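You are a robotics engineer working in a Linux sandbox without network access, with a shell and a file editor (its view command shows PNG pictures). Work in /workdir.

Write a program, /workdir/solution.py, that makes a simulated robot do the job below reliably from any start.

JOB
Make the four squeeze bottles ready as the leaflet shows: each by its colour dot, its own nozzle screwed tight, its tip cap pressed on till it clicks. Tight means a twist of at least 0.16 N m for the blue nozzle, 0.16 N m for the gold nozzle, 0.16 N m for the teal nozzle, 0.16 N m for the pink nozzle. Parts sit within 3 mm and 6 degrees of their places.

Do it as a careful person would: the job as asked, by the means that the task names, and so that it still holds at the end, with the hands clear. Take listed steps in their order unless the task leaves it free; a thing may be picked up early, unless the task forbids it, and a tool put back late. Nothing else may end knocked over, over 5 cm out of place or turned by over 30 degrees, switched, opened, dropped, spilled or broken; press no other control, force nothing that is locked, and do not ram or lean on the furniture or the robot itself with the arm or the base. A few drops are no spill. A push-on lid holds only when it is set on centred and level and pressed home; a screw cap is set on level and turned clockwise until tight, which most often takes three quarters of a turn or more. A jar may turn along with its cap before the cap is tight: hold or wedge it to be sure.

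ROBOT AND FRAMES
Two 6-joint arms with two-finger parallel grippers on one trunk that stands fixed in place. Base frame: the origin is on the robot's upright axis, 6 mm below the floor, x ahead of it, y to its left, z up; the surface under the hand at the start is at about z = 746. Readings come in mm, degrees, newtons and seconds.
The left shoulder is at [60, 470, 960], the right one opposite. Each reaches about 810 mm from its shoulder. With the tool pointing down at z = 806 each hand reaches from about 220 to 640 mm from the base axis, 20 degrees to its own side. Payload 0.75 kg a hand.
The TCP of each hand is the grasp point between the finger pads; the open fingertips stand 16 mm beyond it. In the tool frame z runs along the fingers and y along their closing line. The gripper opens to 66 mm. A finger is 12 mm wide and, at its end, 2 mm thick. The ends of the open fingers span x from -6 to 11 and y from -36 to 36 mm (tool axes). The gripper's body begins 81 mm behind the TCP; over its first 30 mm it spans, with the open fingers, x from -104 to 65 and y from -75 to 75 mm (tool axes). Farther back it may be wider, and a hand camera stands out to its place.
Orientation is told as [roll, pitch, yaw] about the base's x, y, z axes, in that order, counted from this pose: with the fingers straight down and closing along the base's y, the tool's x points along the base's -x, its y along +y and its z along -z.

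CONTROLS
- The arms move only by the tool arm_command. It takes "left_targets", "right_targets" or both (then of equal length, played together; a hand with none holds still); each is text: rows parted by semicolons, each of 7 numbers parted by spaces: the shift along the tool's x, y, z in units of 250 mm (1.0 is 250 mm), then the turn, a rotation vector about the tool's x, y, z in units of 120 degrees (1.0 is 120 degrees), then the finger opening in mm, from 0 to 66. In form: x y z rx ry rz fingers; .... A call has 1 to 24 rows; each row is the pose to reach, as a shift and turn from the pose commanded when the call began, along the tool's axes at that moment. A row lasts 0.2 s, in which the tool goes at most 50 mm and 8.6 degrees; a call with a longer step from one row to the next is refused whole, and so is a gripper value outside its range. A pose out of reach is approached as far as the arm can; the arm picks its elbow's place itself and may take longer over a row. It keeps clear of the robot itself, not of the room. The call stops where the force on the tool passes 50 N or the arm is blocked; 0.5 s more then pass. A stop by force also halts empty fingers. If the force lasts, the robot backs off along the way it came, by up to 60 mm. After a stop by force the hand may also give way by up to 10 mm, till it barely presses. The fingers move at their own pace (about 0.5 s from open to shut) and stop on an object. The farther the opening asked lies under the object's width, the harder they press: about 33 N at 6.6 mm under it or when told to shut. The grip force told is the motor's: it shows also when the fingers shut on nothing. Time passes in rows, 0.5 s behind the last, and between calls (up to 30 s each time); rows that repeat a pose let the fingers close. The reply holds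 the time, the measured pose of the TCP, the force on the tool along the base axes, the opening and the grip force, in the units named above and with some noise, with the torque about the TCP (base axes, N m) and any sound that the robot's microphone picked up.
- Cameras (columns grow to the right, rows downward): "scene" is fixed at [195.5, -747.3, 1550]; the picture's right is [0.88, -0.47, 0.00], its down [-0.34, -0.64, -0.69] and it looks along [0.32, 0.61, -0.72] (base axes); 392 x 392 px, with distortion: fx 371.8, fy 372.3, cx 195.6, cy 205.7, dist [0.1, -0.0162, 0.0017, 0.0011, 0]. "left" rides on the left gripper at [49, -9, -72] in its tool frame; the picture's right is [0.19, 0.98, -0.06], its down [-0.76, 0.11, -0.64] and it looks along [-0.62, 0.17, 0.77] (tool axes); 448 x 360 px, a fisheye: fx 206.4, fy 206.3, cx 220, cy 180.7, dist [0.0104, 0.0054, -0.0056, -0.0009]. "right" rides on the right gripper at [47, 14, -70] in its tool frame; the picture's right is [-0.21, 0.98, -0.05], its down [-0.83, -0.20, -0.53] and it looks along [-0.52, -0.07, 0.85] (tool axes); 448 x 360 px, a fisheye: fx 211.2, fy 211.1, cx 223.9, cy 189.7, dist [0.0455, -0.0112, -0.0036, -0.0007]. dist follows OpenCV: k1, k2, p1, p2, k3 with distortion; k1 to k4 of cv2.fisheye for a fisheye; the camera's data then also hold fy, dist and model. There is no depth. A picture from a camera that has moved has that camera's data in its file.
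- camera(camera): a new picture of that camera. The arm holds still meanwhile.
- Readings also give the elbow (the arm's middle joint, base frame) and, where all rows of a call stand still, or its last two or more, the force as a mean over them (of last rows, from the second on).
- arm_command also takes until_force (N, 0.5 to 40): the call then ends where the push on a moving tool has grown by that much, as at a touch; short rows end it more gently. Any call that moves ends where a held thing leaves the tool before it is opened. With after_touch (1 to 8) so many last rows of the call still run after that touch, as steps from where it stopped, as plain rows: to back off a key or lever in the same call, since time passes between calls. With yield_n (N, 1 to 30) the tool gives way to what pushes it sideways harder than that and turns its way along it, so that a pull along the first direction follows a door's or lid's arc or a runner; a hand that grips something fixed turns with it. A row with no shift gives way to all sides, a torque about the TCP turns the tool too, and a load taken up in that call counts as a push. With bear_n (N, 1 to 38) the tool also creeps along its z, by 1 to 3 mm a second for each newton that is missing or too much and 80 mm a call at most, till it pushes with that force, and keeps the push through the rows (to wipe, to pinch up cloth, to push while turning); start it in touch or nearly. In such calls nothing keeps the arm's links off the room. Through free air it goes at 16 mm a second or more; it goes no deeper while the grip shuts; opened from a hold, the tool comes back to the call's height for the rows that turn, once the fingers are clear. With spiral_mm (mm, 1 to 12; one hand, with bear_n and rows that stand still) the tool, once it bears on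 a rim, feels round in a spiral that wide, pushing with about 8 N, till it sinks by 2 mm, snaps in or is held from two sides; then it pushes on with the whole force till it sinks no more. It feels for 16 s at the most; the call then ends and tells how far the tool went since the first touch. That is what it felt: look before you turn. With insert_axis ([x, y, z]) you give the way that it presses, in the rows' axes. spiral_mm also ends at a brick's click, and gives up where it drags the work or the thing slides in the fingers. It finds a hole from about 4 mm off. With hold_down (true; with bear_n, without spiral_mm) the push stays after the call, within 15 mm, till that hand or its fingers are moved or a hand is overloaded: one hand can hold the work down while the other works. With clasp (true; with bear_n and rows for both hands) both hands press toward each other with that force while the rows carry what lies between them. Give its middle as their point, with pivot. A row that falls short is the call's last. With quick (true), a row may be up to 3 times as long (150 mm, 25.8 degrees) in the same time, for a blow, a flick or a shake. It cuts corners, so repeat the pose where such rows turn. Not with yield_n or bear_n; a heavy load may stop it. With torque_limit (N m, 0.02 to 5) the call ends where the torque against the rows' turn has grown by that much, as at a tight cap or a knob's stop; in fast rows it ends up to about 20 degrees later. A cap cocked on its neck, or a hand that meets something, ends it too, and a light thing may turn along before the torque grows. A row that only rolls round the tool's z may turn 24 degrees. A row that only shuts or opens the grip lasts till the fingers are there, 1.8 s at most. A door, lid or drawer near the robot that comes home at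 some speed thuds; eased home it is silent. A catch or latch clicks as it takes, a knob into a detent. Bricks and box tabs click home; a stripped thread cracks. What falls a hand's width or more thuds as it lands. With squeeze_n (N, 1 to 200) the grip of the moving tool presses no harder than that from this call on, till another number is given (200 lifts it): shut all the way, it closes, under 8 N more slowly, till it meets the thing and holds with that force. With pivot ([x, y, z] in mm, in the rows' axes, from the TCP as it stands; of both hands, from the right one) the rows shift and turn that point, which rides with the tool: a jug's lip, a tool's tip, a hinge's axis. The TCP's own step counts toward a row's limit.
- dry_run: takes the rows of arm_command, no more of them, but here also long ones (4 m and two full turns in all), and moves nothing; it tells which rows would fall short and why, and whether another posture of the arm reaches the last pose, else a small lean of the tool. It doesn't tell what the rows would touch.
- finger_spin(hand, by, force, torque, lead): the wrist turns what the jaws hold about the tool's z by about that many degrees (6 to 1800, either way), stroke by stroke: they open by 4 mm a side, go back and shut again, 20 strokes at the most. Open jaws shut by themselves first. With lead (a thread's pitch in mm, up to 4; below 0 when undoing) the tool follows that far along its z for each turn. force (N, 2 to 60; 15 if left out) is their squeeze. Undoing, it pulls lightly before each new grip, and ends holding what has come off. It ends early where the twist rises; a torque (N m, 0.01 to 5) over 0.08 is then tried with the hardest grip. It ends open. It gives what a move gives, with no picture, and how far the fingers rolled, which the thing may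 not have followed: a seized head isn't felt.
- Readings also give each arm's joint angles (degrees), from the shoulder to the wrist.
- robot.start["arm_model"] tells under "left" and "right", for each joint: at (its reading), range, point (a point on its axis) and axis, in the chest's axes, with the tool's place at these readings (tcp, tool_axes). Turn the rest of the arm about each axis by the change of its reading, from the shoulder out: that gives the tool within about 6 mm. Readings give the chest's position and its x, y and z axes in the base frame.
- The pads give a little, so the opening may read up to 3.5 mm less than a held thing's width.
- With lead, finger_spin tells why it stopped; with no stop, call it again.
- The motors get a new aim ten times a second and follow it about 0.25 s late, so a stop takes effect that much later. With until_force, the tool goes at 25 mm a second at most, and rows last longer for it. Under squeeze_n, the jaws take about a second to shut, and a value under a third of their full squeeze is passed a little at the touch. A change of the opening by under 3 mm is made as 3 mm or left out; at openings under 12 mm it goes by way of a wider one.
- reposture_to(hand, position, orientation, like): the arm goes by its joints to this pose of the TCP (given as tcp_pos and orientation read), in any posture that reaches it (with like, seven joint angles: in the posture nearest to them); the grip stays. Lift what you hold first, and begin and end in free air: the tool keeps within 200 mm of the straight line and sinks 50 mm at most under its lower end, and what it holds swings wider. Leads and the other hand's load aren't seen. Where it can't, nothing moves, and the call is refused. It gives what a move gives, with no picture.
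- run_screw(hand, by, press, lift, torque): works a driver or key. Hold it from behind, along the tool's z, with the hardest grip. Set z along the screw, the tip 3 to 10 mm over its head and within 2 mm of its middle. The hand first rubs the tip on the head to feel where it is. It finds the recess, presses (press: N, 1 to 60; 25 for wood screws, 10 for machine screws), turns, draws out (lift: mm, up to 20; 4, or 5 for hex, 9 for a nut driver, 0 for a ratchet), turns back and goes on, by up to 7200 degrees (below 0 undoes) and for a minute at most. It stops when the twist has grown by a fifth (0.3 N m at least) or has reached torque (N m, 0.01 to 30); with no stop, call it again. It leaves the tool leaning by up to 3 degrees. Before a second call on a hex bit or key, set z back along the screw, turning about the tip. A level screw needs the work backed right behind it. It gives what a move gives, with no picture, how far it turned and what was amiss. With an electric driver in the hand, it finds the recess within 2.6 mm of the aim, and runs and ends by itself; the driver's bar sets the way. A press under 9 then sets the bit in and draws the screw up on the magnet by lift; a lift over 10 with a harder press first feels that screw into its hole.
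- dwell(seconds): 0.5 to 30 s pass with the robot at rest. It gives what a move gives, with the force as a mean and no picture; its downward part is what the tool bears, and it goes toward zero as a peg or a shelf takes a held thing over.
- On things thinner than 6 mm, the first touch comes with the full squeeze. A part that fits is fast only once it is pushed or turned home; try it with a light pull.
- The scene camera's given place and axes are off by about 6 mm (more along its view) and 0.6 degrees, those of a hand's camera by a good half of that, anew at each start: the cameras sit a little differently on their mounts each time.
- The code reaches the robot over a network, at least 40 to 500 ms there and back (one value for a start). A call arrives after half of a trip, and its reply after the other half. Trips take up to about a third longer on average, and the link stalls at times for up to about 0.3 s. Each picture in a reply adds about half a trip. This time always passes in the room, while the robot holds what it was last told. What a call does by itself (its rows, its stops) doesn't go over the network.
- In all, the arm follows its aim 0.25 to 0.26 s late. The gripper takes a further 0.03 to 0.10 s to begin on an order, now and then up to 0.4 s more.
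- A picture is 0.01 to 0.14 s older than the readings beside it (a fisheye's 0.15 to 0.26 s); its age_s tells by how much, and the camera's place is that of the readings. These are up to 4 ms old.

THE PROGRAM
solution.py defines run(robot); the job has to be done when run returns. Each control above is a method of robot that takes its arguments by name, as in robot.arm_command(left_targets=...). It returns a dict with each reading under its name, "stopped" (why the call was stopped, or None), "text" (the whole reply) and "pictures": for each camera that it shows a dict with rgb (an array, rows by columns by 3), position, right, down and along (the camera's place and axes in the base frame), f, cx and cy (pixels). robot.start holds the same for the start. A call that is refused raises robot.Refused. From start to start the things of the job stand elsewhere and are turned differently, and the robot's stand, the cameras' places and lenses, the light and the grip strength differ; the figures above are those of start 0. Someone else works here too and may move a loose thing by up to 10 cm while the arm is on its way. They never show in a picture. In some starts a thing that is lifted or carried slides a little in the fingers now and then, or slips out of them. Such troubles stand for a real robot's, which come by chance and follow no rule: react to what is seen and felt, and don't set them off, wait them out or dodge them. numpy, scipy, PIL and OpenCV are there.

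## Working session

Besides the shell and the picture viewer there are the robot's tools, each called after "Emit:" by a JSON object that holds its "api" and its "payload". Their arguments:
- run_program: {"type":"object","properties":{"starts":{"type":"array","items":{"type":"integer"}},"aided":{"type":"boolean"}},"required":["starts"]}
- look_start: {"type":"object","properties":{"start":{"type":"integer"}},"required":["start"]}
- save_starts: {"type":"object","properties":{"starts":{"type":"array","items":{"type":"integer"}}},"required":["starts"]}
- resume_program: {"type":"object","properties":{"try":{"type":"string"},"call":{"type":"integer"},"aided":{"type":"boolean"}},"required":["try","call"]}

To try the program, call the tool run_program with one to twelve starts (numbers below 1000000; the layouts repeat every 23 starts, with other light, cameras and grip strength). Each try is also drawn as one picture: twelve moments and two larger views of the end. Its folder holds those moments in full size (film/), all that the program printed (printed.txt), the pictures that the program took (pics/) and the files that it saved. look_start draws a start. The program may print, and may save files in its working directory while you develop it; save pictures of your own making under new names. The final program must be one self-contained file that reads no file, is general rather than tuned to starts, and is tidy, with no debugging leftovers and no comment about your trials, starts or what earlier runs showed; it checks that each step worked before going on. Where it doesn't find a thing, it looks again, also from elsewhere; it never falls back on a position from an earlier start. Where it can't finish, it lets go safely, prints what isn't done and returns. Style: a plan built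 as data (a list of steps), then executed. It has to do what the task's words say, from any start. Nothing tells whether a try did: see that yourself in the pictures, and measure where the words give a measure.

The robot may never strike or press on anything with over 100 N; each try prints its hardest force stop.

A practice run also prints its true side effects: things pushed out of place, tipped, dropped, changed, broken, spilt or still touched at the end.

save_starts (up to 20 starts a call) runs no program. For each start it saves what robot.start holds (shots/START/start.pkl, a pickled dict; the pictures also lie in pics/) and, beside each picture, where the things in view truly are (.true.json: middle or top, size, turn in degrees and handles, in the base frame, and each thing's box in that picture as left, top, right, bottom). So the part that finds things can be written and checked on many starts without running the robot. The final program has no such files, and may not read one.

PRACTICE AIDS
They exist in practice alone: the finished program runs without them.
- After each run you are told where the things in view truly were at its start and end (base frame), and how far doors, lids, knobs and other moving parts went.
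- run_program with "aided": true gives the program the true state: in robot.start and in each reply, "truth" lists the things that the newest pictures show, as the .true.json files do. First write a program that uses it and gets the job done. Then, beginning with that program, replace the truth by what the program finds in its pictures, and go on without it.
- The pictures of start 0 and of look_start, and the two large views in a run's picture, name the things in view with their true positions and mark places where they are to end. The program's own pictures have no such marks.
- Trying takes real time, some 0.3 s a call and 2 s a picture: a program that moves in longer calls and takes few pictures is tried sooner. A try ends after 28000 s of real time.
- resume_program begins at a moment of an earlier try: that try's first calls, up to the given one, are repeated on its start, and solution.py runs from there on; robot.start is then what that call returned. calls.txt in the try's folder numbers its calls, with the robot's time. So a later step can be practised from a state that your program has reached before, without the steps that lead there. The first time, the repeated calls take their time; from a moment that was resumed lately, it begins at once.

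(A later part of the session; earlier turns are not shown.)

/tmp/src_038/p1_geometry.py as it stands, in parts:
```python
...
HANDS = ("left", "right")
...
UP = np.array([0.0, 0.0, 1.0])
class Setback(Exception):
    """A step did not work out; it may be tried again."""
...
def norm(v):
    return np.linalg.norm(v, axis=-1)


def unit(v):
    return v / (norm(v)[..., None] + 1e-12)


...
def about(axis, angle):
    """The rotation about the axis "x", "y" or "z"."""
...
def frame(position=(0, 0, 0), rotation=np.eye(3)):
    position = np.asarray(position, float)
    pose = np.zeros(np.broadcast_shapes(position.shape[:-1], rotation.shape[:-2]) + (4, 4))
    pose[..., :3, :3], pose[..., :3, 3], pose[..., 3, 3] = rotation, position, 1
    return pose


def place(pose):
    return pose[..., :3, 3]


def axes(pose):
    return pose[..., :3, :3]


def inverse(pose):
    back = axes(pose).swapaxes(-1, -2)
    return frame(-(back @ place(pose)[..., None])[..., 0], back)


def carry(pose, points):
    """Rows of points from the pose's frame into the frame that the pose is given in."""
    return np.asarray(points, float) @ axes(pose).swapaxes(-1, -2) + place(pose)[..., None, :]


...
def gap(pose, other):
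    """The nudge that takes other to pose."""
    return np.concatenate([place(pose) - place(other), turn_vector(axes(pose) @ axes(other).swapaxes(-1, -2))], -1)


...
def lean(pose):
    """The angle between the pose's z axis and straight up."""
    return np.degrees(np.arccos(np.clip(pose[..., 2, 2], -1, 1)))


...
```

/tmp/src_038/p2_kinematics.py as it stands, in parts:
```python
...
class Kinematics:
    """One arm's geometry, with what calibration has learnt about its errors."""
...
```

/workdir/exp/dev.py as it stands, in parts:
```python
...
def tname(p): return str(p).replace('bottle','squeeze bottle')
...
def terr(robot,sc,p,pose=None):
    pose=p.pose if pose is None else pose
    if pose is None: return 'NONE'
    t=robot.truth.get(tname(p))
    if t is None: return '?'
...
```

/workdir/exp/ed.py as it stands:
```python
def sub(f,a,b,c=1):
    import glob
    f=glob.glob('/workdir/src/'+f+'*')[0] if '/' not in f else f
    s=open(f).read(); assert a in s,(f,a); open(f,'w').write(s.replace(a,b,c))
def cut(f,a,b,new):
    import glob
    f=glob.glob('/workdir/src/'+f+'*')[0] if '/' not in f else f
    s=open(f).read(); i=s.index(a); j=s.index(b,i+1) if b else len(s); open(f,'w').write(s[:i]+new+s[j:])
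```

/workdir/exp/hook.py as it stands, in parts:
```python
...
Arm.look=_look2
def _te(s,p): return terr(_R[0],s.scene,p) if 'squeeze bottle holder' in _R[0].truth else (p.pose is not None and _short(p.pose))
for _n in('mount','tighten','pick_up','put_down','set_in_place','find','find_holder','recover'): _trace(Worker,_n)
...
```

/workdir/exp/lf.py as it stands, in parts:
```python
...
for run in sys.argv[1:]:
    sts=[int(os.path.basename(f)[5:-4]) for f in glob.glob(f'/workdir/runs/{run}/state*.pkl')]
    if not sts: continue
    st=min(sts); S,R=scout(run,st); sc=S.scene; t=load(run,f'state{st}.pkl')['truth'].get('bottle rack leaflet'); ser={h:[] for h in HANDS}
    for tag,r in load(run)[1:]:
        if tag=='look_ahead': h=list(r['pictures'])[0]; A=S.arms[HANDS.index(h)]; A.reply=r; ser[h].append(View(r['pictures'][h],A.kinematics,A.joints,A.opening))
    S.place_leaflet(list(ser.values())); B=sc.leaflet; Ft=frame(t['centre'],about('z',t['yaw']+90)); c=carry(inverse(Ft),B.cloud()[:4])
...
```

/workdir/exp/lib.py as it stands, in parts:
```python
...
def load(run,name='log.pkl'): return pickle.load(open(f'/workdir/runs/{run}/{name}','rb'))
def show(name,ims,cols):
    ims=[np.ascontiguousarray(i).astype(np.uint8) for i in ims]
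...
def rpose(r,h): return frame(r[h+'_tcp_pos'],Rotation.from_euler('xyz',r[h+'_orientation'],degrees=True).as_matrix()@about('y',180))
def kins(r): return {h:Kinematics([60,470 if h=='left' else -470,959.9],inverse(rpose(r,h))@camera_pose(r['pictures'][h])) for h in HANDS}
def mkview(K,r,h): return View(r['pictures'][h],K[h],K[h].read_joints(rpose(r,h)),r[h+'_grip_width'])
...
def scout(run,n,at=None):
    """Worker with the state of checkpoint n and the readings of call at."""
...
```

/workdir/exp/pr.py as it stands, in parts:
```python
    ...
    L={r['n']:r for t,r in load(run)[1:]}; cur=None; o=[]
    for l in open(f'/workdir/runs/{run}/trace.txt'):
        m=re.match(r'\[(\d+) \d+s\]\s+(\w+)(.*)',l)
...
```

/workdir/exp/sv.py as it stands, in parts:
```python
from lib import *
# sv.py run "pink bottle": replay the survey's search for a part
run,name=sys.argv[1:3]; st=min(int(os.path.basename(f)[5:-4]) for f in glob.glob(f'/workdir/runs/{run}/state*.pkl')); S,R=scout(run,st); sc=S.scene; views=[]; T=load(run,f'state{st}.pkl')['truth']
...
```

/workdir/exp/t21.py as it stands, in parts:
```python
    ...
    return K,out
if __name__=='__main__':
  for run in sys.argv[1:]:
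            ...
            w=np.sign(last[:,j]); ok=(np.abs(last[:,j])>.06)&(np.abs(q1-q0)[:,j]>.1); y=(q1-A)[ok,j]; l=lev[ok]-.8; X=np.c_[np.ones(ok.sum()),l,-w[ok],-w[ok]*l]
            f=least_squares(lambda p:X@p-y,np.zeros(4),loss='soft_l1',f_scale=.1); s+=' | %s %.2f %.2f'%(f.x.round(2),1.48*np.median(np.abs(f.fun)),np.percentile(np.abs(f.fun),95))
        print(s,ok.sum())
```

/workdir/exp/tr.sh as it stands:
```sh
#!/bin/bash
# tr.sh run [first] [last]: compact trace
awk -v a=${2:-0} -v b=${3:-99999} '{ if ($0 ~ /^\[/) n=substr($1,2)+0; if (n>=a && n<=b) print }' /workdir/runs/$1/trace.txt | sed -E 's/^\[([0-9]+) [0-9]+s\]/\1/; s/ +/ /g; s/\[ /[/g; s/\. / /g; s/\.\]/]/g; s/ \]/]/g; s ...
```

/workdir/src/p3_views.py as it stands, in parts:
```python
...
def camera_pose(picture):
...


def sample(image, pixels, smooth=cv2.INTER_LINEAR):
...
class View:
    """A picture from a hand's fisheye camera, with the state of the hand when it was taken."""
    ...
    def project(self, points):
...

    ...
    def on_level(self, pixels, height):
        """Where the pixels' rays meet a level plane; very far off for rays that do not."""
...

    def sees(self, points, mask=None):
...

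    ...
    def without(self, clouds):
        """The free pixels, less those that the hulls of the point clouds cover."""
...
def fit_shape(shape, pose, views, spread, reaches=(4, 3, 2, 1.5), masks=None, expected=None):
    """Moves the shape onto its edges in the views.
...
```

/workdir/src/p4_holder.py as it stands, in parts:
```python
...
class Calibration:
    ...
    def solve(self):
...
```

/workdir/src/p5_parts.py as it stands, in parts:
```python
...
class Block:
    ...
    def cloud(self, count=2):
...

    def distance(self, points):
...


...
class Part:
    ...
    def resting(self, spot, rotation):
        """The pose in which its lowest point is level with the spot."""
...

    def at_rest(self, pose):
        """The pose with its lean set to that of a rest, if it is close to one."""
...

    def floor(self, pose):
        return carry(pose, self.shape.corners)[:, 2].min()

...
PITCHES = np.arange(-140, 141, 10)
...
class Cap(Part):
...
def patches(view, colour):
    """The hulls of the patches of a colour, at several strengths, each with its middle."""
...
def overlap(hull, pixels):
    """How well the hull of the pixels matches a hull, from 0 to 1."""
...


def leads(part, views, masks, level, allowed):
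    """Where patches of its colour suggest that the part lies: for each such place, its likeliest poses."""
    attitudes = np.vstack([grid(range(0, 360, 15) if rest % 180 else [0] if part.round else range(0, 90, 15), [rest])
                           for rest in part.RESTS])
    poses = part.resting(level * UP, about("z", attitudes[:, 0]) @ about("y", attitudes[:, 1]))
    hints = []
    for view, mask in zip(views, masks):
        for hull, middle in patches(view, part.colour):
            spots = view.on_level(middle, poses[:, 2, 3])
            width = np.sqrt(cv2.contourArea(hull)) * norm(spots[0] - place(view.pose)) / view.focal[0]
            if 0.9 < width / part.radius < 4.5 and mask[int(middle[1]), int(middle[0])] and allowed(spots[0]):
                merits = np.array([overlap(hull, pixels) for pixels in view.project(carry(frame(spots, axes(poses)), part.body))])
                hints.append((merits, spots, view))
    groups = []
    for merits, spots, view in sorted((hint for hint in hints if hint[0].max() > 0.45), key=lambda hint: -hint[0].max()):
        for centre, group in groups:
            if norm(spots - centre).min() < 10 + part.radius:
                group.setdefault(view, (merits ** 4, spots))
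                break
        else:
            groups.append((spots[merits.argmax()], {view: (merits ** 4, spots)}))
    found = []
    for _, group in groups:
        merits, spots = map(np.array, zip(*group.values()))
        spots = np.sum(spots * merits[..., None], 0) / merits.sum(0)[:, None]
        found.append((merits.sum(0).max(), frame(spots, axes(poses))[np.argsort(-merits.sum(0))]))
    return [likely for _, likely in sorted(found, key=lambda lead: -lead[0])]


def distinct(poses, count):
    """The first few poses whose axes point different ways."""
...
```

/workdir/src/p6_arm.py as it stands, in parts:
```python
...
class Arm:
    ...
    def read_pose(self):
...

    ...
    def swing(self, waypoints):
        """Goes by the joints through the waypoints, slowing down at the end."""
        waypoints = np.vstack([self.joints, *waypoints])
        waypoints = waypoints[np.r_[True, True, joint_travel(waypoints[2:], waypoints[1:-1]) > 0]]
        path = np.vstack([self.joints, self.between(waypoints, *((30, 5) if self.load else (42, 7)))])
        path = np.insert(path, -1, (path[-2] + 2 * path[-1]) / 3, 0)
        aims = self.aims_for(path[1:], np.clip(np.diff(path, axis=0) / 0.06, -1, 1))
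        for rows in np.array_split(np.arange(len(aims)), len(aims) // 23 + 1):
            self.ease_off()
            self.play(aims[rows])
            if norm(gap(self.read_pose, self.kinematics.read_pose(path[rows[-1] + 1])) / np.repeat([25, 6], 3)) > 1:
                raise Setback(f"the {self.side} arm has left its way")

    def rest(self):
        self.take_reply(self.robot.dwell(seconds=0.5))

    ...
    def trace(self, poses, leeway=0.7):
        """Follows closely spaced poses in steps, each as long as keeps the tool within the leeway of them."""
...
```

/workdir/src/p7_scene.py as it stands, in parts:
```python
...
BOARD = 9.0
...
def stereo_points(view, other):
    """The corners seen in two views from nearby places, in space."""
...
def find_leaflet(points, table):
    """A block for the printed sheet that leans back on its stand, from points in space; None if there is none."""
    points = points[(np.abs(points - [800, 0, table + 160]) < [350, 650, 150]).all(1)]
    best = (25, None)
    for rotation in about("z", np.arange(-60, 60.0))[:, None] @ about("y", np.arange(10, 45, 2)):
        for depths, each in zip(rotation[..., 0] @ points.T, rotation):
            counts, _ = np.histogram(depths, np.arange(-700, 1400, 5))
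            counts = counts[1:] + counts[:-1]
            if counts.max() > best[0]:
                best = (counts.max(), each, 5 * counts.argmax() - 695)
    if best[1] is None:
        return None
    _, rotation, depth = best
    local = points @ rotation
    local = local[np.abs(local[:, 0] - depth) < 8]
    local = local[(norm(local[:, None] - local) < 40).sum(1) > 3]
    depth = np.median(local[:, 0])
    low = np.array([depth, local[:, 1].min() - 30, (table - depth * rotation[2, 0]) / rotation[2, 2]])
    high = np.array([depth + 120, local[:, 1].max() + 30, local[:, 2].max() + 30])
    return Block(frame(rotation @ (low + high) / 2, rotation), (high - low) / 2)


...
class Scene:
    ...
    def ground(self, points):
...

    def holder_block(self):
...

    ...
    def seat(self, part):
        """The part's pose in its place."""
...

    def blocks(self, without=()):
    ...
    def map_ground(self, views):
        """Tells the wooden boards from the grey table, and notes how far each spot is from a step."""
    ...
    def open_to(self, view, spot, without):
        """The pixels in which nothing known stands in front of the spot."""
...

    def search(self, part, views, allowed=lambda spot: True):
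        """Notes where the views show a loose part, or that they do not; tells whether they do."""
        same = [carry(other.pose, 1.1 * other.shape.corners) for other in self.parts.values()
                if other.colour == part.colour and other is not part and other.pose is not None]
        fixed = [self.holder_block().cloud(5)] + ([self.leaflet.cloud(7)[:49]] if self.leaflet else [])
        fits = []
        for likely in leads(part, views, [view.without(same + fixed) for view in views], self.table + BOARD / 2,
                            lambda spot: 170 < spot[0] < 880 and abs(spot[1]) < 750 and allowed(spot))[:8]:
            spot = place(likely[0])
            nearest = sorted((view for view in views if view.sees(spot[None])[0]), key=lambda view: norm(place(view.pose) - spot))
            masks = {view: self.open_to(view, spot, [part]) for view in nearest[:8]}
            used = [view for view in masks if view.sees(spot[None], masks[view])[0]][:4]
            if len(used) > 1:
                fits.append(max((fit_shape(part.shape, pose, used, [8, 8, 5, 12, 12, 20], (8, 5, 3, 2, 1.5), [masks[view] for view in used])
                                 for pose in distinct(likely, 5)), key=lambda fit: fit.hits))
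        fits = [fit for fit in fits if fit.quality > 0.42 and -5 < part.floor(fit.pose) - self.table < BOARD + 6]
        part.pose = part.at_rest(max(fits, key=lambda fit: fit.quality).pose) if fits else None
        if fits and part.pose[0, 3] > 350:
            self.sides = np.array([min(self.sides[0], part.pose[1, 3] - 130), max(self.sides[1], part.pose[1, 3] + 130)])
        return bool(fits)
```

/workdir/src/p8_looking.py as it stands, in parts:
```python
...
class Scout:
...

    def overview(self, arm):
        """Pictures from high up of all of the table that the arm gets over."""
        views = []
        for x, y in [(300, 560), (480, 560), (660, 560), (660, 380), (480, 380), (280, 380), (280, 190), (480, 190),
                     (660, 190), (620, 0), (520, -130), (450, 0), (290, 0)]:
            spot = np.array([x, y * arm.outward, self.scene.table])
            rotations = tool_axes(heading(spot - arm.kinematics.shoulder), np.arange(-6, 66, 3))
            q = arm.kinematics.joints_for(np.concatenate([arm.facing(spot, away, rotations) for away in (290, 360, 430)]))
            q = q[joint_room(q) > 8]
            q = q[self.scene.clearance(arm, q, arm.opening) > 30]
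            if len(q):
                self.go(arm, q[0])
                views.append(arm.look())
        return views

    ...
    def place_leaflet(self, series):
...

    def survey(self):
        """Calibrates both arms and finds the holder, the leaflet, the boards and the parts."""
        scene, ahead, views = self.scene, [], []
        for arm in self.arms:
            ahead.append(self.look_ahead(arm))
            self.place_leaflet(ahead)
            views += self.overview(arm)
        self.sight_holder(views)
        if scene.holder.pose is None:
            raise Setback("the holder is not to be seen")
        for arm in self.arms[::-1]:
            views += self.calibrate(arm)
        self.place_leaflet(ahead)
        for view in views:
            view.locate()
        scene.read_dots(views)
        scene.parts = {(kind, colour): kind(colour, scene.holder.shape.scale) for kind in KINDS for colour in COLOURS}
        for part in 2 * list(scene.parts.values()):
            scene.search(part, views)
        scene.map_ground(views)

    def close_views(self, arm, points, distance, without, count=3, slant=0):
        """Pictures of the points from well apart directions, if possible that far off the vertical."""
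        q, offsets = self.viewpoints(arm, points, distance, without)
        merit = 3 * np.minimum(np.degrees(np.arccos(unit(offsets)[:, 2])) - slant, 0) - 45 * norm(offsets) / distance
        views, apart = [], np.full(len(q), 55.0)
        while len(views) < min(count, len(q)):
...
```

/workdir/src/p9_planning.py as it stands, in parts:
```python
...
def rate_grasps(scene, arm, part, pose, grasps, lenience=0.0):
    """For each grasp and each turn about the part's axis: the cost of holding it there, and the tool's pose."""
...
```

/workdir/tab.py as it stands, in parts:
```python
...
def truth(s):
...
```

View /workdir/v/a.png

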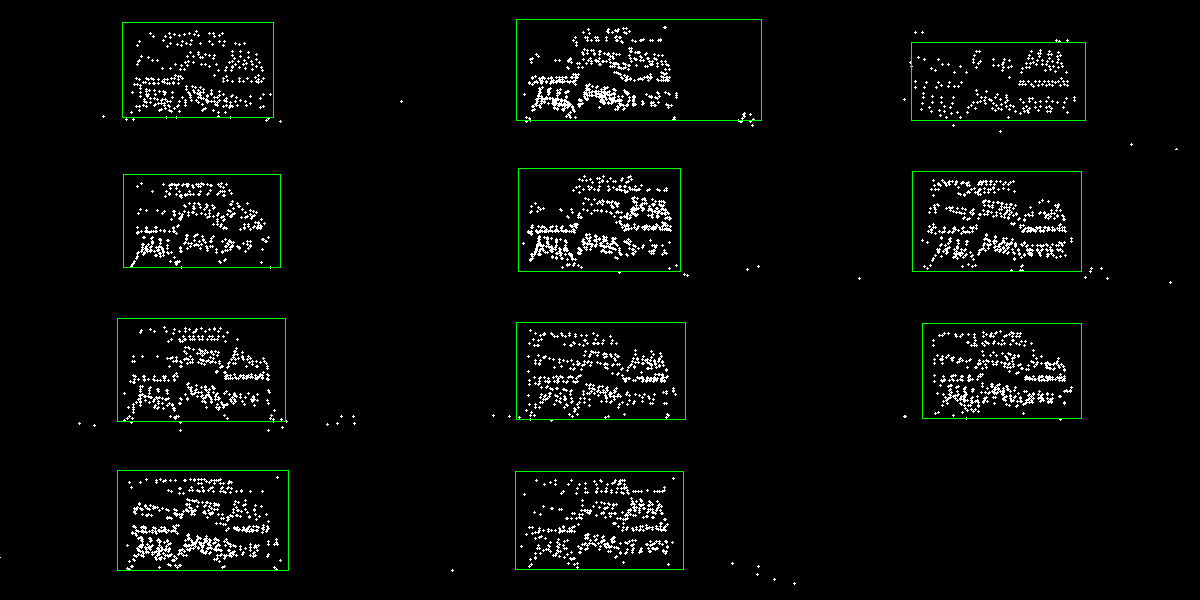

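```bash
cd /workdir/exp && head -1 ../runs/038_start19/trace.txt | cut -c1-420; cat > lf2.py <<'EOF'
from lib import *
for run in sys.argv[1:]:
    st=min(int(os.path.basename(f)[5:-4]) for f in glob.glob(f'/workdir/runs/{run}/state*.pkl')); S,R=scout(run,st); sc=S.scene; t=load(run,f'state{st}.pkl')['truth'].get('bottle rack leaflet'); ser={h:[] for h in HANDS}
    for tag,r in load(run)[1:]:
        if tag=='look_ahead': h=list(r['pictures'])[0]; A=S.arms[HANDS.index(h)]; A.reply=r; v=View(r['pictures'][h],A.kinematics,A.joints,A.opening); ser[h].append(v); v.d=gap(camera_pose(r['pictures'][h]),A.read_pose@A.kinematics.camera_mount)
    Ft=frame(t['centre'],about('z',t['yaw']+90))@frame([-t['size'][1]/2,0,-t['size'][2]/2],about('y',28)); o=[]
    for V in ser.values():
        for p in zip(V,V[1:]):
            l=carry(inverse(Ft),stereo_points(*p)); l=l[(np.abs(l-[0,0,170])<[150,200,140]).all(1)]; o.append('%d:%.0f~%.0f'%(len(l),np.median(l[:,0]),np.subtract(*np.percentile(l[:,0],[75,25]))) if len(l) else '-')
    print(run,o,'%.2f'%R.R[5][1]['pictures']['left']['age_s'],np.max([np.abs(v.d) for V in ser.values() for v in V],0))
EOF
python3 lf2.py 038_start{10,15,16,2,3,6}
```

```text
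[114 150s]    survey ->  (('blue', 'gold', 'teal', 'pink'), ['NONE', '[-1 -1 -3] l0/0', '[ 0  1 -2] l0/0', '[-1  0 -2] l0/0', '[ 2  2 -1] l90/90', '[ 1  0 -1] l90/90', '[2 2 0] l90/90', '[1 1 0] l90/90', '[0 1 1] l0/0', '[1 0 2] l90/90', '[2 0 3] l90/90', '[ 2  1 -1] l90/90'])
038_start10 ['184:26~8', '198:-28~7', '212:-5~5', '120:72~14', '169:-47~15', '186:17~8'] 0.20 [0.43 0.56 0.53 0.23 0.16 0.11]
038_start15 ['57:109~21', '112:-22~14', '159:-4~12', '193:52~6', '8:2~5', '68:-25~5'] 0.25 [0.49 0.4  0.38 0.24 0.12 0.12]
038_start16 ['148:-0~9', '158:-4~8', '179:7~6', '121:23~7', '154:-15~14', '137:-23~11'] 0.16 [0.23 0.77 0.52 0.34 0.26 0.17]
038_start2 ['128:43~10', '186:-24~10', '199:38~13', '215:30~11', '231:-4~5', '275:-9~6'] 0.19 [0.28 0.6  0.59 0.15 0.14 0.15]
038_start3 ['111:1~8', '138:-23~8', '159:2~9', '217:-15~8', '236:-21~10', '189:23~15'] 0.24 [0.63 0.59 0.3  0.51 0.4  0.42]
038_start6 ['153:12~9', '201:-12~6', '212:2~6', '138:4~8', '102:-29~15', '165:-2~9'] 0.20 [0.62 0.54 0.43 0.33 0.28 0.1 ]
```

```bash
cd /workdir/exp && cat > /tmp/d.py <<'EOF'
sys.argv=['','038_start19','pink bottle']
exec(open('sv.py').read().replace('from lib import *',''))
fixed=[sc.holder_block().cloud(5),sc.leaflet.cloud(7)[:49]]
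print([(v.n,int(v.sees(c[None],v.without(fixed))[0])) for v in views if v.sees(c[None])[0]])
for l in leads(p,views,[v.without(fixed) for v in views],sc.table+4.5,lambda s:True): print(place(l[0]))
v=[v for v in views if v.n==29][0]
for hull,m in patches(v,'pink'): print(m,cv2.contourArea(hull),v.project(c))
EOF
python3 -c "
exec(open('lib.py').read()); exec(open('/tmp/d.py').read())"
```

```text
[632.0, 285.0, 792.0] 0 739.2368680272042
[647. 298. 782.] -> [648. 297. 781.] l2 q0.25/546 fl2 [29, 19, 106, 21]
[659. 313. 763.] -> [658. 312. 761.] l68 q0.18/551 fl-11 [29, 19, 106, 21]
[659. 313. 763.] -> [654. 314. 781.] l103 q0.20/536 fl13 [29, 19, 106, 21]
[662. 306. 763.] -> [668. 301. 771.] l86 q0.08/466 fl9 [29, 19, 106, 21]
[662. 306. 763.] -> [667. 299. 772.] l104 q0.10/532 fl5 [29, 19, 106, 21]
[662. 321. 782.] -> [652. 315. 784.] l1 q0.11/523 fl6 [29, 19, 106, 21]
[715. 410. 763.] -> [710. 396. 761.] l85 q0.02/501 fl-1 [29, 19, 106, 21]
[715. 410. 763.] -> [731. 412. 765.] l96 q0.06/454 fl2 [29, 19, 106, 21]
[717. 408. 763.] -> [721. 410. 765.] l94 q0.00/402 fl3 [29, 19, 106, 21]
[717. 408. 763.] -> [721. 420. 768.] l111 q0.05/511 fl-2 [29, 19, 106, 21]
[666. 304. 763.] -> [667. 298. 777.] l81 q0.11/469 fl13 [29, 19, 106, 21]
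[666. 304. 763.] -> [666. 295. 777.] l102 q0.10/530 fl11 [29, 19, 106, 21]
[666. 304. 763.] -> [667. 306. 760.] l87 q0.14/530 fl-3 [29, 19, 106, 21]
[666. 304. 763.] -> [666. 305. 762.] l90 q0.11/490 fl-1 [29, 19, 106, 21]
[666. 304. 763.] -> [665. 294. 770.] l86 q0.15/465 fl9 [29, 19, 106, 21]
[661. 250. 763.] -> [663. 255. 784.] l110 q0.11/476 fl12 [29, 114, 19, 31]
[661. 250. 763.] -> [670. 251. 770.] l90 q0.08/481 fl6 [29, 114, 19, 31]
[648. 271. 782.] -> [645. 279. 782.] l7 q0.25/419 fl2 [29, 114, 19, 31]
[663. 252. 763.] -> [651. 240. 773.] l98 q0.11/485 fl6 [29, 114, 19, 31]
[663. 252. 763.] -> [663. 253. 747.] l63 q0.08/535 fl-27 [29, 114, 19, 31]
[690. 269. 763.] -> [703. 271. 751.] l78 q0.11/452 fl-14 [29, 114, 19, 96]
[690. 269. 763.] -> [691. 274. 758.] l80 q0.09/495 fl-8 [29, 114, 19, 96]
[660. 277. 782.] -> [662. 278. 778.] l4 q0.18/484 fl-1 [29, 114, 19, 96]
[690. 269. 763.] -> [689. 268. 761.] l96 q0.10/429 fl-5 [29, 114, 19, 96]
[690. 269. 763.] -> [694. 270. 763.] l89 q0.11/513 fl1 [29, 114, 19, 96]
[694. 434. 763.] -> [686. 415. 759.] l116 q0.03/503 fl-14 [19, 17, 29, 21]
[694. 434. 763.] -> [715. 441. 764.] l91 q0.07/579 fl2 [19, 17, 29, 21]
[694. 434. 763.] -> [704. 442. 763.] l83 q0.00/579 fl1 [19, 17, 29, 21]
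[694. 434. 763.] -> [694. 434. 763.] l90 q0.00/530 fl4 [19, 17, 29, 21]
[694. 434. 763.] -> [705. 437. 757.] l106 q0.06/587 fl-10 [19, 17, 29, 21]
False
[(15, 1), (19, 1), (21, 1), (23, 1), (27, 1), (29, 1), (60, 1), (64, 1), (66, 1), (68, 1), (70, 1), (72, 1), (74, 1), (78, 1), (81, 1), (86, 1), (89, 1), (92, 1), (103, 0), (106, 1), (111, 1), (114, 1)]
[646.82 297.62 782.41]
[661.88 321.04 782.41]
[665.6  303.8  762.79]
[660.78 249.79 762.79]
[689.65 268.71 762.79]
[694.17 433.56 762.79]
[182.34 294.15] 34.0 [307.3   54.43]
[190.98 255.93] 45.0 [307.3   54.43]
[141.6  244.04] 245.0 [307.3   54.43]
[204.74 160.5 ] 26.0 [307.3   54.43]
[151.7  158.38] 154.5 [307.3   54.43]
[243.68 151.25] 169.5 [307.3   54.43]
[  4.56 120.11] 40.5 [307.3   54.43]
[307.17  61.22] 1899.5 [307.3   54.43]
[190.95 255.46] 17.5 [307.3   54.43]
[140.71 250.89] 30.5 [307.3   54.43]
[141.64 238.24] 65.5 [307.3   54.43]
[150.72 161.51] 30.5 [307.3   54.43]
[  3.89 120.2 ] 15.0 [307.3   54.43]
[310.01  64.03] 1423.5 [307.3   54.43]
```

```bash
cd /workdir/exp && sed -i "s/^from lib import \*/exec(open('lib.py').read())/" sv.py && cat > /tmp/d.py <<'EOF'
import sys,io,contextlib
sys.argv=['','038_start19','pink bottle']
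with contextlib.redirect_stdout(io.StringIO()): exec(open('sv.py').read())
poses=p.resting((sc.table+4.5)*UP,about('z',np.arange(0,90,15))); print(place(sc.holder.pose)-T['squeeze bottle holder']['centre'])
for v in views:
  if v.sees(c[None])[0]:
    for hull,m in patches(v,'pink'):
        s=v.on_level(m,poses[:,2,3])
        if norm(s[0]-c)<60: print(v.n,int(norm(place(v.pose)-c)),s[0,:2].round(),'%.2f'%max(overlap(hull,px) for px in v.project(carry(frame(s,axes(poses)),p.body))),end=' | ')
EOF
python3 /tmp/d.py; python3 sv.py 038_start11 "blue nozzle" | tail -5
```

```text
[ 4.66 -0.52 22.72]
15 391 [645. 276.] 0.86 | 15 391 [645. 271.] 0.73 | 19 255 [641. 278.] 0.83 | 19 255 [643. 275.] 0.67 | 21 295 [645. 278.] 0.85 | 21 295 [659. 270.] 0.54 | 21 295 [614. 297.] 0.13 | 23 430 [660. 277.] 0.72 | 23 430 [610. 285.] 0.06 | 27 298 [636. 290.] 0.65 | 27 298 [637. 290.] 0.55 | 29 230 [643. 287.] 0.78 | 29 230 [646. 291.] 0.60 | 60 641 [653. 307.] 0.87 | 60 641 [650. 303.] 0.87 | 64 574 [642. 315.] 0.90 | 64 574 [641. 312.] 0.90 | 66 455 [640. 300.] 0.94 | 66 455 [641. 299.] 0.89 | 68 407 [648. 299.] 0.90 | 68 407 [646. 296.] 0.92 | 70 485 [647. 296.] 0.90 | 70 485 [645. 294.] 0.90 | 72 535 [653. 296.] 0.89 | 72 535 [650. 293.] 0.89 | 74 413 [646. 309.] 0.88 | 74 413 [625. 253.] 0.34 | 78 459 [649. 298.] 0.90 | 78 459 [647. 296.] 0.90 | 81 440 [610. 264.] 0.52 | 81 440 [605. 261.] 0.46 | 86 484 [628. 268.] 0.53 | 86 484 [623. 254.] 0.33 | 89 523 [657. 327.] 0.88 | 89 523 [655. 323.] 0.93 | 92 492 [667. 315.] 0.87 | 92 492 [664. 312.] 0.90 | 103 336 [652. 291.] 0.86 | 103 336 [651. 290.] 0.94 | 106 264 [637. 289.] 0.77 | 106 264 [637. 289.] 0.74 | 111 351 [643. 289.] 0.87 | 111 351 [644. 289.] 0.78 | 114 230 [661. 276.] 0.74 | 114 230 [661. 277.] 0.70 | [632. 619. 772.] ->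 [632. 619. 772.] l114 q0.00/395 fl4 [17, 15, 19, 21]
[635. 626. 770.] -> [635. 626. 770.] l90 q0.00/414 fl4 [17, 15, 19, 21]
[644. 646. 763.] -> [630. 673. 773.] l35 q0.07/405 fl7 [17, 15, 19, 21]
[635. 626. 770.] -> [635. 626. 770.] l90 q0.00/414 fl4 [17, 15, 19, 21]
False
```

```bash
cd /workdir && cat > /tmp/e.py <<'EOF'
exec(open('/workdir/exp/ed.py').read())
sub('p5','''        spots = np.sum(spots * merits[..., None], 0) / merits.sum(0)[:, None]
        found.append((merits.sum(0).max(), frame(spots, axes(poses))[np.argsort(-merits.sum(0))]))
''','''        sights = spots - np.array([place(view.pose) for view in group])[:, None]
        across = 1.02 * np.eye(3) - unit(sights)[..., None] * unit(sights)[..., None, :]     # a view tells little along its ray
        weights = across * ((merits + 1e-6) / norm(sights) ** 2)[..., None, None]
        spots = np.linalg.solve(weights.sum(0), (weights @ spots[..., None]).sum(0))[..., 0]
        spots[:, 2] = poses[:, 2, 3]
        found.append((merits.sum(0).max(), frame(spots, axes(poses))[np.argsort(-merits.sum(0))]))
''')
sub('p7',"[800, 0, table + 160]) < [350, 650, 150]","[800, 0, table + 175]) < [350, 650, 135]")
sub('p7',"    local = local[(norm(local[:, None] - local) < 40).sum(1) > 3]\n","    local = local[(norm(local[:, None] - local) < 100).sum(1) > len(local) / 25]\n")
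sub('p6','''                raise Setback(f"the {self.side} arm has left its way")
''','''                raise Setback(f"the {self.side} arm has left its way")
        self.rest()
''')
cut('p7','    def search(self','        part.pose = part.at_rest(max','''    def may_lie(self, part, pose):
        """Whether the part can rest there: on the table, on a board or on the holder."""
        on_holder = self.holder_block().distance(carry(pose, part.shape.corners)).min() < 6
        return -5 < part.floor(pose) - self.table < (self.holder.shape.height if on_holder else BOARD) + 6

    def search(self, part, views, allowed=lambda spot: True):
        """Notes where the views show a loose part, or that they do not; tells whether they do."""
        holder, block = self.holder, self.holder_block()
        alike = [carry(other.pose, 1.1 * other.shape.corners) for other in self.parts.values()
                 if other.colour == part.colour and other is not part and other.pose is not None]
        alike += [self.leaflet.cloud(7)[:49]] if self.leaflet else []
        on_table = leads(part, views, [view.without(alike + [block.cloud(5)]) for view in views], self.table + BOARD / 2,
                         lambda spot: 170 < spot[0] < 880 and abs(spot[1]) < 750 and allowed(spot))
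        on_holder = leads(part, views, [view.without(alike) for view in views], holder.pose[2, 3],
                          lambda spot: block.distance(spot) < part.top and allowed(spot))
        fits = []
        for likely in on_table[:8] + on_holder[:3]:
            spot = place(likely[0])
            nearest = sorted((view for view in views if view.sees(spot[None])[0]), key=lambda view: norm(place(view.pose) - spot))
            masks = {view: self.open_to(view, spot, [part]) for view in nearest[:8]}
            used = [view for view in masks if view.sees(spot[None], masks[view])[0]][:4]
            if len(used) > 1:
                fits.append(max((fit_shape(part.shape, pose, used, [8, 8, 5, 12, 12, 20], (8, 5, 3, 2, 1.5), [masks[view] for view in used])
                                 for pose in distinct(likely, 5)), key=lambda fit: fit.hits))
        fits = [fit for fit in fits if fit.quality > 0.42 and self.may_lie(part, fit.pose)]
''')
EOF
python3 /tmp/e.py; cd exp; cat > sa.py <<'EOF'
exec(open('lib.py').read())
# replay the survey's search for all parts
for run in sys.argv[1:]:
    sts=[int(os.path.basename(f)[5:-4]) for f in glob.glob(f'/workdir/runs/{run}/state*.pkl')]
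    if not sts: continue
    st=min(sts); S,R=scout(run,st); sc=S.scene; views=[]; ser={h:[] for h in HANDS}; R.truth=load(run,f'state{st}.pkl')['truth']
    for tag,r in load(run)[1:]:
        if r['n']<=st: h=list(r['pictures'])[0]; A=S.arms[HANDS.index(h)]; A.reply=r; (ser[h] if tag=='look_ahead' else views).append(View(r['pictures'][h],A.kinematics,A.joints,A.opening))
    S.place_leaflet(list(ser.values())); t=time.time()
    for p in sc.parts.values(): p.pose=None
    for p in 2*list(sc.parts.values()): sc.search(p,views)
    o=[]
    for p in sc.parts.values():
        e=terr(R,sc,p); tr=R.truth[tname(p)]
        if e=='NONE' or np.abs(np.array(e[1:e.index(']')].split(),int)).max()>4 or abs(lean(p.pose)-tr['tilt'])>10: o.append(f'{p} {e}')
    print(run,'%ds'%(time.time()-t),'leaflet',(2*sc.leaflet.half[1:]).round(),o,flush=True)
EOF
(python3 sa.py 038_start{2,3,6,9,10,11} 033_start0 & python3 sa.py 038_start{15,16,19,20,21} 033_start{1,4}; wait) 2>&1 | tail -20
```

```text
038_start2 17s leaflet [506. 339.] ['pink bottle [-1  5 -1] l0/0', 'blue bottle [-5  3 -1] l0/0']
038_start15 19s leaflet [571. 307.] []
038_start3 17s leaflet [473. 329.] []
038_start16 19s leaflet [454. 322.] []
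038_start6 21s leaflet [510. 347.] ['blue nozzle [ 0  0 -5] l90/90', 'gold tip cap [-3  2  0] l71/90']
038_start19 17s leaflet [502. 358.] ['pink tip cap [ 0  1 -3] l180/0']
038_start9 17s leaflet [514. 347.] []
038_start20 17s leaflet [493. 341.] ['blue nozzle [ 5 -1 -1] l90/90']
038_start21 16s leaflet [501. 337.] ['pink tip cap [ 0  0 -2] l180/0', 'gold tip cap [ 1 -1  1] l61/90']
038_start10 16s leaflet [474. 312.] ['teal nozzle [ 5  1 -2] l90/90', 'gold nozzle [ 5  1 -4] l90/90', 'blue nozzle [ 5  1 -5] l114/114']
033_start1 11s leaflet [482. 335.] []
038_start11 12s leaflet [518. 334.] ['blue nozzle [ 2 -1 -5] l114/114']
033_start4 16s leaflet [500. 341.] ['gold nozzle [-5 -1  2] l90/90']
033_start0 19s leaflet [461. 313.] []
```

```bash
cd /workdir/exp && cat > cp.py <<'EOF'
exec(open('lib.py').read())
import re
def cap_cases(runs):
    for run in runs:
        if not glob.glob(f'/workdir/runs/{run}/state*.pkl'): continue
        st=min(int(os.path.basename(f)[5:-4]) for f in glob.glob(f'/workdir/runs/{run}/state*.pkl')); S,R=scout(run,st); sc=S.scene; L=load(run); name=None
        for l in open(f'/workdir/runs/{run}/trace.txt'):
            m=re.match(r'\[(\d+) \d+s\] mount (.*)',l); name=m[2].strip() if m else name
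            m=re.match(r'\[(\d+) \d+s\] +inspect',l)
            if m and 'cap' in name:
                V=[]
                for tag,r in [(t,r) for t,r in L[1:] if r['n']<=int(m[1])][-3:]:
                    h=list(r['pictures'])[0]; A=S.arms[HANDS.index(h)]; A.reply=r; V.append(View(r['pictures'][h],A.kinematics,A.joints,A.opening)); R.truth.update({t['name']:t for t in r['truth']})
                p=[p for p in sc.parts.values() if str(p)==name][0]; t=R.truth[name]
                for o in sc.parts.values():
                    if not isinstance(o,Cap): o.pose=None
                if sc.search(p,V,lambda s:norm(s-t['centre'])<30): yield run,int(m[1]),sc,p,V,t
if __name__=='__main__':
    C=[]
    for run,n,sc,p,V,t in cap_cases(sorted(d.split('/')[-1] for d in glob.glob('/workdir/runs/038*'))):
        C.append((run,n,p.colour,p.scale,p.pose,[(dict(rgb=v.raw,f=v.focal[0],fy=v.focal[1],cx=v.centre[0],cy=v.centre[1],dist=v.lens[:-1][::-1]),v.kinematics.shoulder,v.kinematics.camera_mount,v.kinematics.errors,v.joints,v.opening) for v in V],t))
    pickle.dump(C,open('/tmp/caps.pkl','wb')); print(len(C),C[0][-1])
EOF
python3 cp.py; cat > cp2.py <<'EOF'
exec(open('lib.py').read())
def cases():
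    for run,n,c,s,P,VV,t in pickle.load(open('/tmp/caps.pkl','rb')):
        V=[]
        for pic,sh,m,e,q,o in VV: K=Kinematics(sh,m); K.errors=e; V.append(View(pic,K,q,o))
        p=Cap(c,s); p.pose=P; yield run[9:],n,p,V,t
if __name__=='__main__':
  ims=[]
  for run,n,p,V,t in cases():
    for v in V:
        c=v.project(place(p.pose)); k=norm(place(v.pose)-place(p.pose))/55; o=c-55/k; im=cv2.warpAffine(v.raw,np.array([[k,0,-k*o[0]],[0,k,-k*o[1]]]),(110,110),flags=cv2.INTER_CUBIC)
        x,y=(v.project(carry(p.pose,[[0,0,-14]])[0])-o)*k; cv2.circle(im,(int(x),int(y)),2,(255,0,0),-1)
        if v is V[0]: cv2.putText(im,f'{len(ims)//3} s{run}',(2,12),0,.4,(255,255,255),1)
        ims.append(im)
  show('a',ims,12)
EOF
python3 cp2.py
```

```text
27 {'name': 'blue tip cap', 'centre': [360.0, -365.0, 755.0], 'size': [13.0, 13.0, 21.0], 'yaw': -29.0, 'tilt': 90, 'foot_top_z': [747.0, 763.0]}
```

View /workdir/v/a.png

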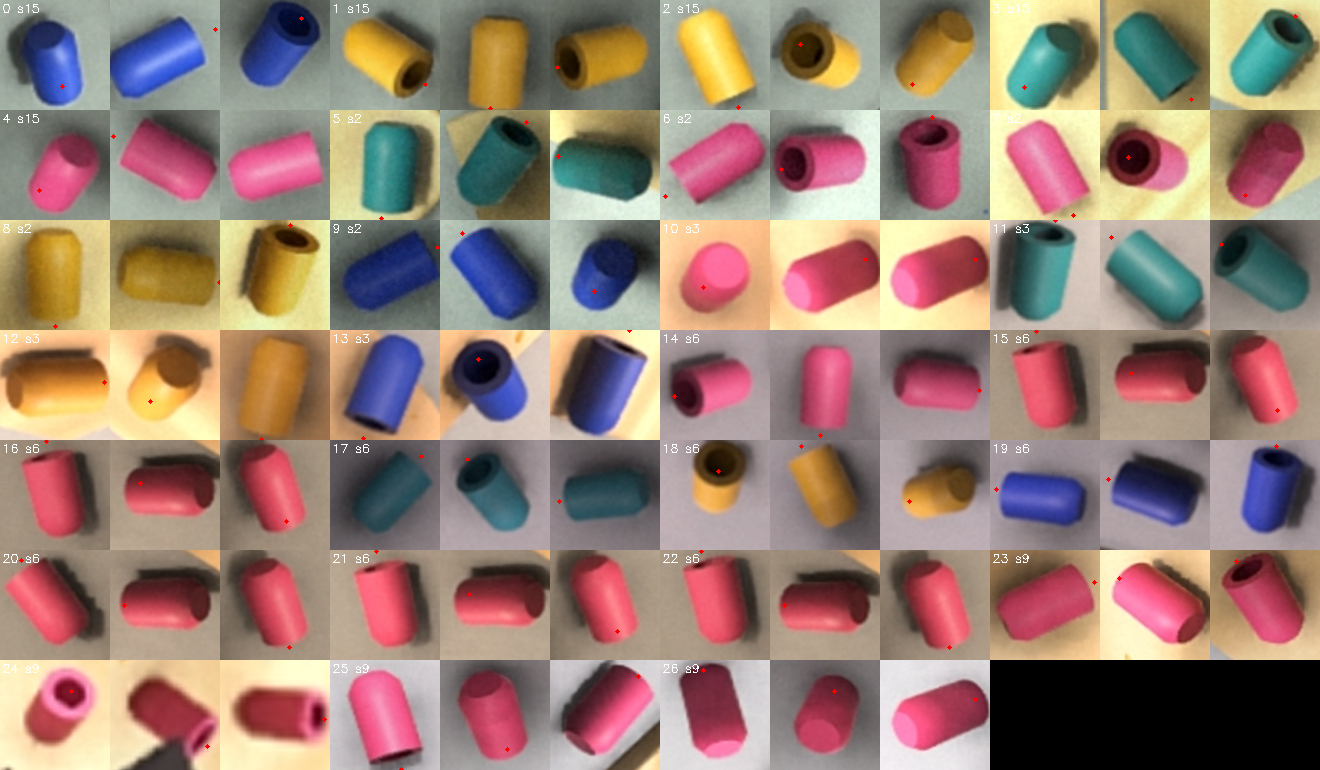

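```bash
cd /workdir/exp && ./tr.sh 038_start9 1200 1400 | grep -E "inspect|pick_up|put_down|mount|set_in|Setb" | cut -c1-100; cat > cp3.py <<'EOF'
exec(open('cp2.py').read().replace("__name__=='__main__'","0"))
def hole(p,P,V):
    ring=about('z',np.arange(0,360,30))[...,0]; o=[]
    for v in V:
        c=unit(place(v.pose)-place(P))@P[:3,2]
        if abs(c)>.3:
            e=np.sign(c)*p.top*UP; a,b=(np.median(sample(v.rgb,v.project(carry(P,e+r*p.scale*ring))).max(1)) for r in(1.8,5.2)); o.append('%+.1f:%.2f'%(c,a/b))
    return o
for i,(run,n,p,V,t) in enumerate(cases()):
    F=[fit_shape(p.shape,P,V,[3,3,3,8,8,8],(4,3,2,1.5)) for P in(p.pose,p.pose@frame(rotation=about('x',180)))]
    print(i,'%.2f %.2f'%(F[0].quality,F[1].quality),*hole(p,F[0].pose,V))
EOF
python3 cp3.py
```

```text
1232 inspect -> [0 -1 0] l180/180
1232 pick_up R pink tip cap pitch-130/w12 [465 -265 772] t49
1246 put_down R [393 -257 759] t40
1265 inspect -> [0 -2 1] l90/90
1265 pick_up R pink tip cap pitch50/w12 [401 -265 759] t40
1278 set_in_place R [587 -9 888] t48
Setback: the pink tip cap does not go in
1318 put_down R [391 -258 764] t50
1331 mount pink tip cap
1337 inspect -> [1 0 1] l0/0
1337 pick_up R pink tip cap pitch40/w12 [396 -251 765] t40
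1351 set_in_place R [581 -11 887] t38
0 0.87 0.72 +0.8:0.68 -0.7:0.56
1 0.86 0.73 -0.6:0.40 -0.6:0.33
2 0.85 0.74 -0.9:0.58 +0.7:0.99
3 0.89 0.71 +0.7:0.66 -0.6:0.43
4 0.89 0.72 +0.8:1.11
5 0.84 0.59 -0.5:0.29 +0.6:0.65
6 0.91 0.75 -0.7:0.50 -0.6:0.60
7 0.86 0.68 -0.9:0.31 +0.7:0.91
8 0.87 0.65 +0.3:0.94 +0.3:0.89 -0.6:0.47
9 0.88 0.71 +0.3:0.95 +0.9:1.06
10 0.88 0.74 +0.9:1.03 +0.6:1.00 +0.6:0.99
11 0.87 0.69 -0.5:0.29 -0.6:0.41
12 0.85 0.75 +0.5:0.73 +0.9:0.65
13 0.83 0.65 -0.3:0.44 -0.9:0.31
14 0.88 0.74 -0.7:0.59 +0.5:0.76
15 0.55 0.66 +0.9:1.21 +0.8:1.35
16 0.52 0.64 +0.8:1.23 +0.8:1.17
17 0.85 0.65 -0.6:0.59 +0.4:0.95
18 0.86 0.63 -0.9:0.42 +0.8:0.83
19 0.84 0.64 +0.3:0.78 +0.3:0.79 -0.5:0.42
20 0.87 0.71 +0.6:0.69 +0.5:0.99
21 0.87 0.63 +0.6:0.63 +0.5:0.94
22 0.86 0.66 +0.6:0.65 +0.5:0.96
23 0.73 0.54 +0.6:0.65 -0.5:0.40
24 0.59 0.53 -0.9:0.53 -0.4:0.99 -0.6:0.91
25 0.90 0.72 +0.7:1.08 +0.4:0.85
26 0.94 0.76 +0.5:1.07 +0.9:1.19 +0.6:1.04
```

```bash
cd /workdir && cat > /tmp/e.py <<'EOF'
exec(open('/workdir/exp/ed.py').read())
sub('p7','''    def search(self''','''    def fit_loose(self, part, views, guesses):
        """The best fit from any of the guesses to the nearest views that show the place; None if there is no likely one."""
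        spot = place(guesses[0])
        nearest = sorted((view for view in views if view.sees(spot[None])[0]), key=lambda view: norm(place(view.pose) - spot))
        masks = {view: self.open_to(view, spot, [part]) for view in nearest[:8]}
        used = [view for view in masks if view.sees(spot[None], masks[view])[0]][:4]
        fits = [fit_shape(part.shape, guess, used, [8, 8, 5, 12, 12, 20], (8, 5, 3, 2, 1.5), [masks[view] for view in used])
                for guess in guesses if len(used) > 1]
        return max((fit for fit in fits if fit.quality > 0.2 and self.may_lie(part, fit.pose)), key=lambda fit: fit.hits, default=None)

    def search(self''')
cut('p7','''        fits = []
        for likely in on_table''','''        if fits and part.pose[0''','''        fits = filter(None, (self.fit_loose(part, views, distinct(likely, 4)) for likely in on_table[:8] + on_holder[:3]))
        fits = sorted(fits, key=lambda fit: -fit.quality)[:2]
        fits = [self.fit_loose(part, views, part.variants(fit.pose)) for fit in fits if fit.quality > fits[0].quality - 0.2]
        fits = [fit for fit in fits if fit and fit.quality > 0.42]
        part.pose = part.at_rest(max(fits, key=lambda fit: fit.quality).pose) if fits else None
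''')
sub('p5','''    def floor(self''','''    def variants(self, pose):
        """The pose, and those that a fit may mistake for it."""
        swivels = about("z", [0, -25, 25, -50, 50, 90]) @ axes(pose)
        others = [swivels @ about("x", 180), about("y", self.RESTS)] if self.round else []
        return frame(place(pose), np.vstack([swivels, *others]))

    def floor(self''')
sub('p8','''        for part in 2 * list(scene.parts.values()):
            scene.search(part, views)
        scene.map_ground(views)
''','''        for part in 2 * list(scene.parts.values()):
            scene.search(part, views)
        for arm in self.arms:
            missing = [part for part in scene.parts.values() if part.pose is None]
            views += self.overview(arm, 70) if missing else []
            for part in missing:
                scene.search(part, views)
        scene.map_ground(views)
''')
sub('p8','''    def overview(self, arm):
''','''    def overview(self, arm, offset=0):
''')
sub('p8',"spot = np.array([x, y * arm.outward, self.scene.table])","spot = np.array([x + offset, (y + offset) * arm.outward, self.scene.table])")
EOF
python3 /tmp/e.py; cd exp; python3 cp.py; python3 cp3.py | awk '$2<0.8'; (python3 sa.py 038_start{2,3,6,9,10,11} 033_start0 & python3 sa.py 038_start{15,16,19,20,21} 033_start{1,4}; wait) 2>&1 | tail -20
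```

```text
27 {'name': 'blue tip cap', 'centre': [360.0, -365.0, 755.0], 'size': [13.0, 13.0, 21.0], 'yaw': -29.0, 'tilt': 90, 'foot_top_z': [747.0, 763.0]}
23 0.57 0.55 +0.6:0.64 -0.5:0.38
24 0.61 0.55 -0.9:0.57 -0.4:0.95 -0.5:0.84
038_start2 20s leaflet [506. 339.] ['pink bottle [0 5 0] l0/0']
038_start15 21s leaflet [571. 307.] ['gold tip cap [ 2 -2  1] l104/90']
038_start3 20s leaflet [473. 329.] []
038_start16 21s leaflet [454. 322.] []
038_start19 19s leaflet [502. 358.] []
038_start6 23s leaflet [510. 347.] ['blue nozzle [ 0  0 -5] l90/90', 'gold tip cap [-3  2  0] l68/90']
038_start20 20s leaflet [493. 341.] []
038_start9 20s leaflet [514. 347.] []
038_start10 21s leaflet [474. 312.] ['teal nozzle [ 5  1 -2] l90/90', 'blue nozzle [ 5  1 -4] l114/114']
038_start21 23s leaflet [501. 337.] ['pink tip cap [ 0  0 -2] l180/0', 'gold tip cap [ 1 -1  1] l59/90']
038_start11 18s leaflet [518. 334.] ['blue nozzle [ 2 -1 -5] l114/114']
033_start1 18s leaflet [482. 335.] ['pink nozzle [ 5  3 -2] l90/90']
033_start4 21s leaflet [500. 341.] ['gold nozzle [-5 -1  2] l90/90']
033_start0 23s leaflet [461. 313.] []
```

```bash
cd /workdir/exp && for s in 20 19 6; do grep -B3 -m1 "no way to get" ../runs/038_start$s/trace.txt | cut -c1-110; grep -A1 -m1 "no way to get" ../runs/038_start$s/trace.txt | tail -1; done; cat > nw.py <<'EOF'
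exec(open('lib.py').read())
run,n,name=sys.argv[1],int(sys.argv[2]),sys.argv[3]; S,R=scout(run,n); sc=S.scene; p=[p for p in sc.parts.values() if str(p)==name][0]; print(place(p.pose),p.pose[:3,2],p.floor(p.pose)-sc.table,sc.ground(place(p.pose))-sc.table)
print('near',sorted((int(b.distance(place(p.pose))),b.half.round().tolist()) for b in sc.blocks([p]))[:3])
for a in S.arms:
    for len_ in (0,3,6):
        c,t=rate_grasps(sc,a,p,p.pose,p.grasps,len_); c2,_=rate_grasps(sc,a,p,sc.seat(p),p.grasps,len_); f=lambda c:[int(PITCHES[i]) if i<len(PITCHES) else 'x%d'%i for i in np.flatnonzero(c.min(1)<np.inf)]
        print(a.side,len_,'take',f(c),'seat',f(c2)[:14])
EOF
```

```text
[800 1006s]    review -> 1 ('[-1  0  3] l0/0', np.True_, 816, array([ 0.3, -0.5, -7.6]))
[800 1006s] mount teal nozzle
[807 1015s]    inspect ->  [ 3 -2  2] l16/16
Setback: there is no way to get the teal nozzle to its place
[807 1017s] recover
[254 327s]    review -> 0 ('NONE', False, 0, False)
[254 327s] find pink bottle 
[297 371s]    inspect ->  [ 1 -1  1] l102/102
Setback: there is no way to get the pink bottle to its place
[297 371s] recover
[1090 1421s]    review -> 0 ('NONE', False, 0, False)
[1090 1421s] find pink tip cap 
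[1107 1441s]    inspect ->  [1 0 0] l90/90
Setback: there is no way to get the pink tip cap to its place
[1107 1442s] recover
```

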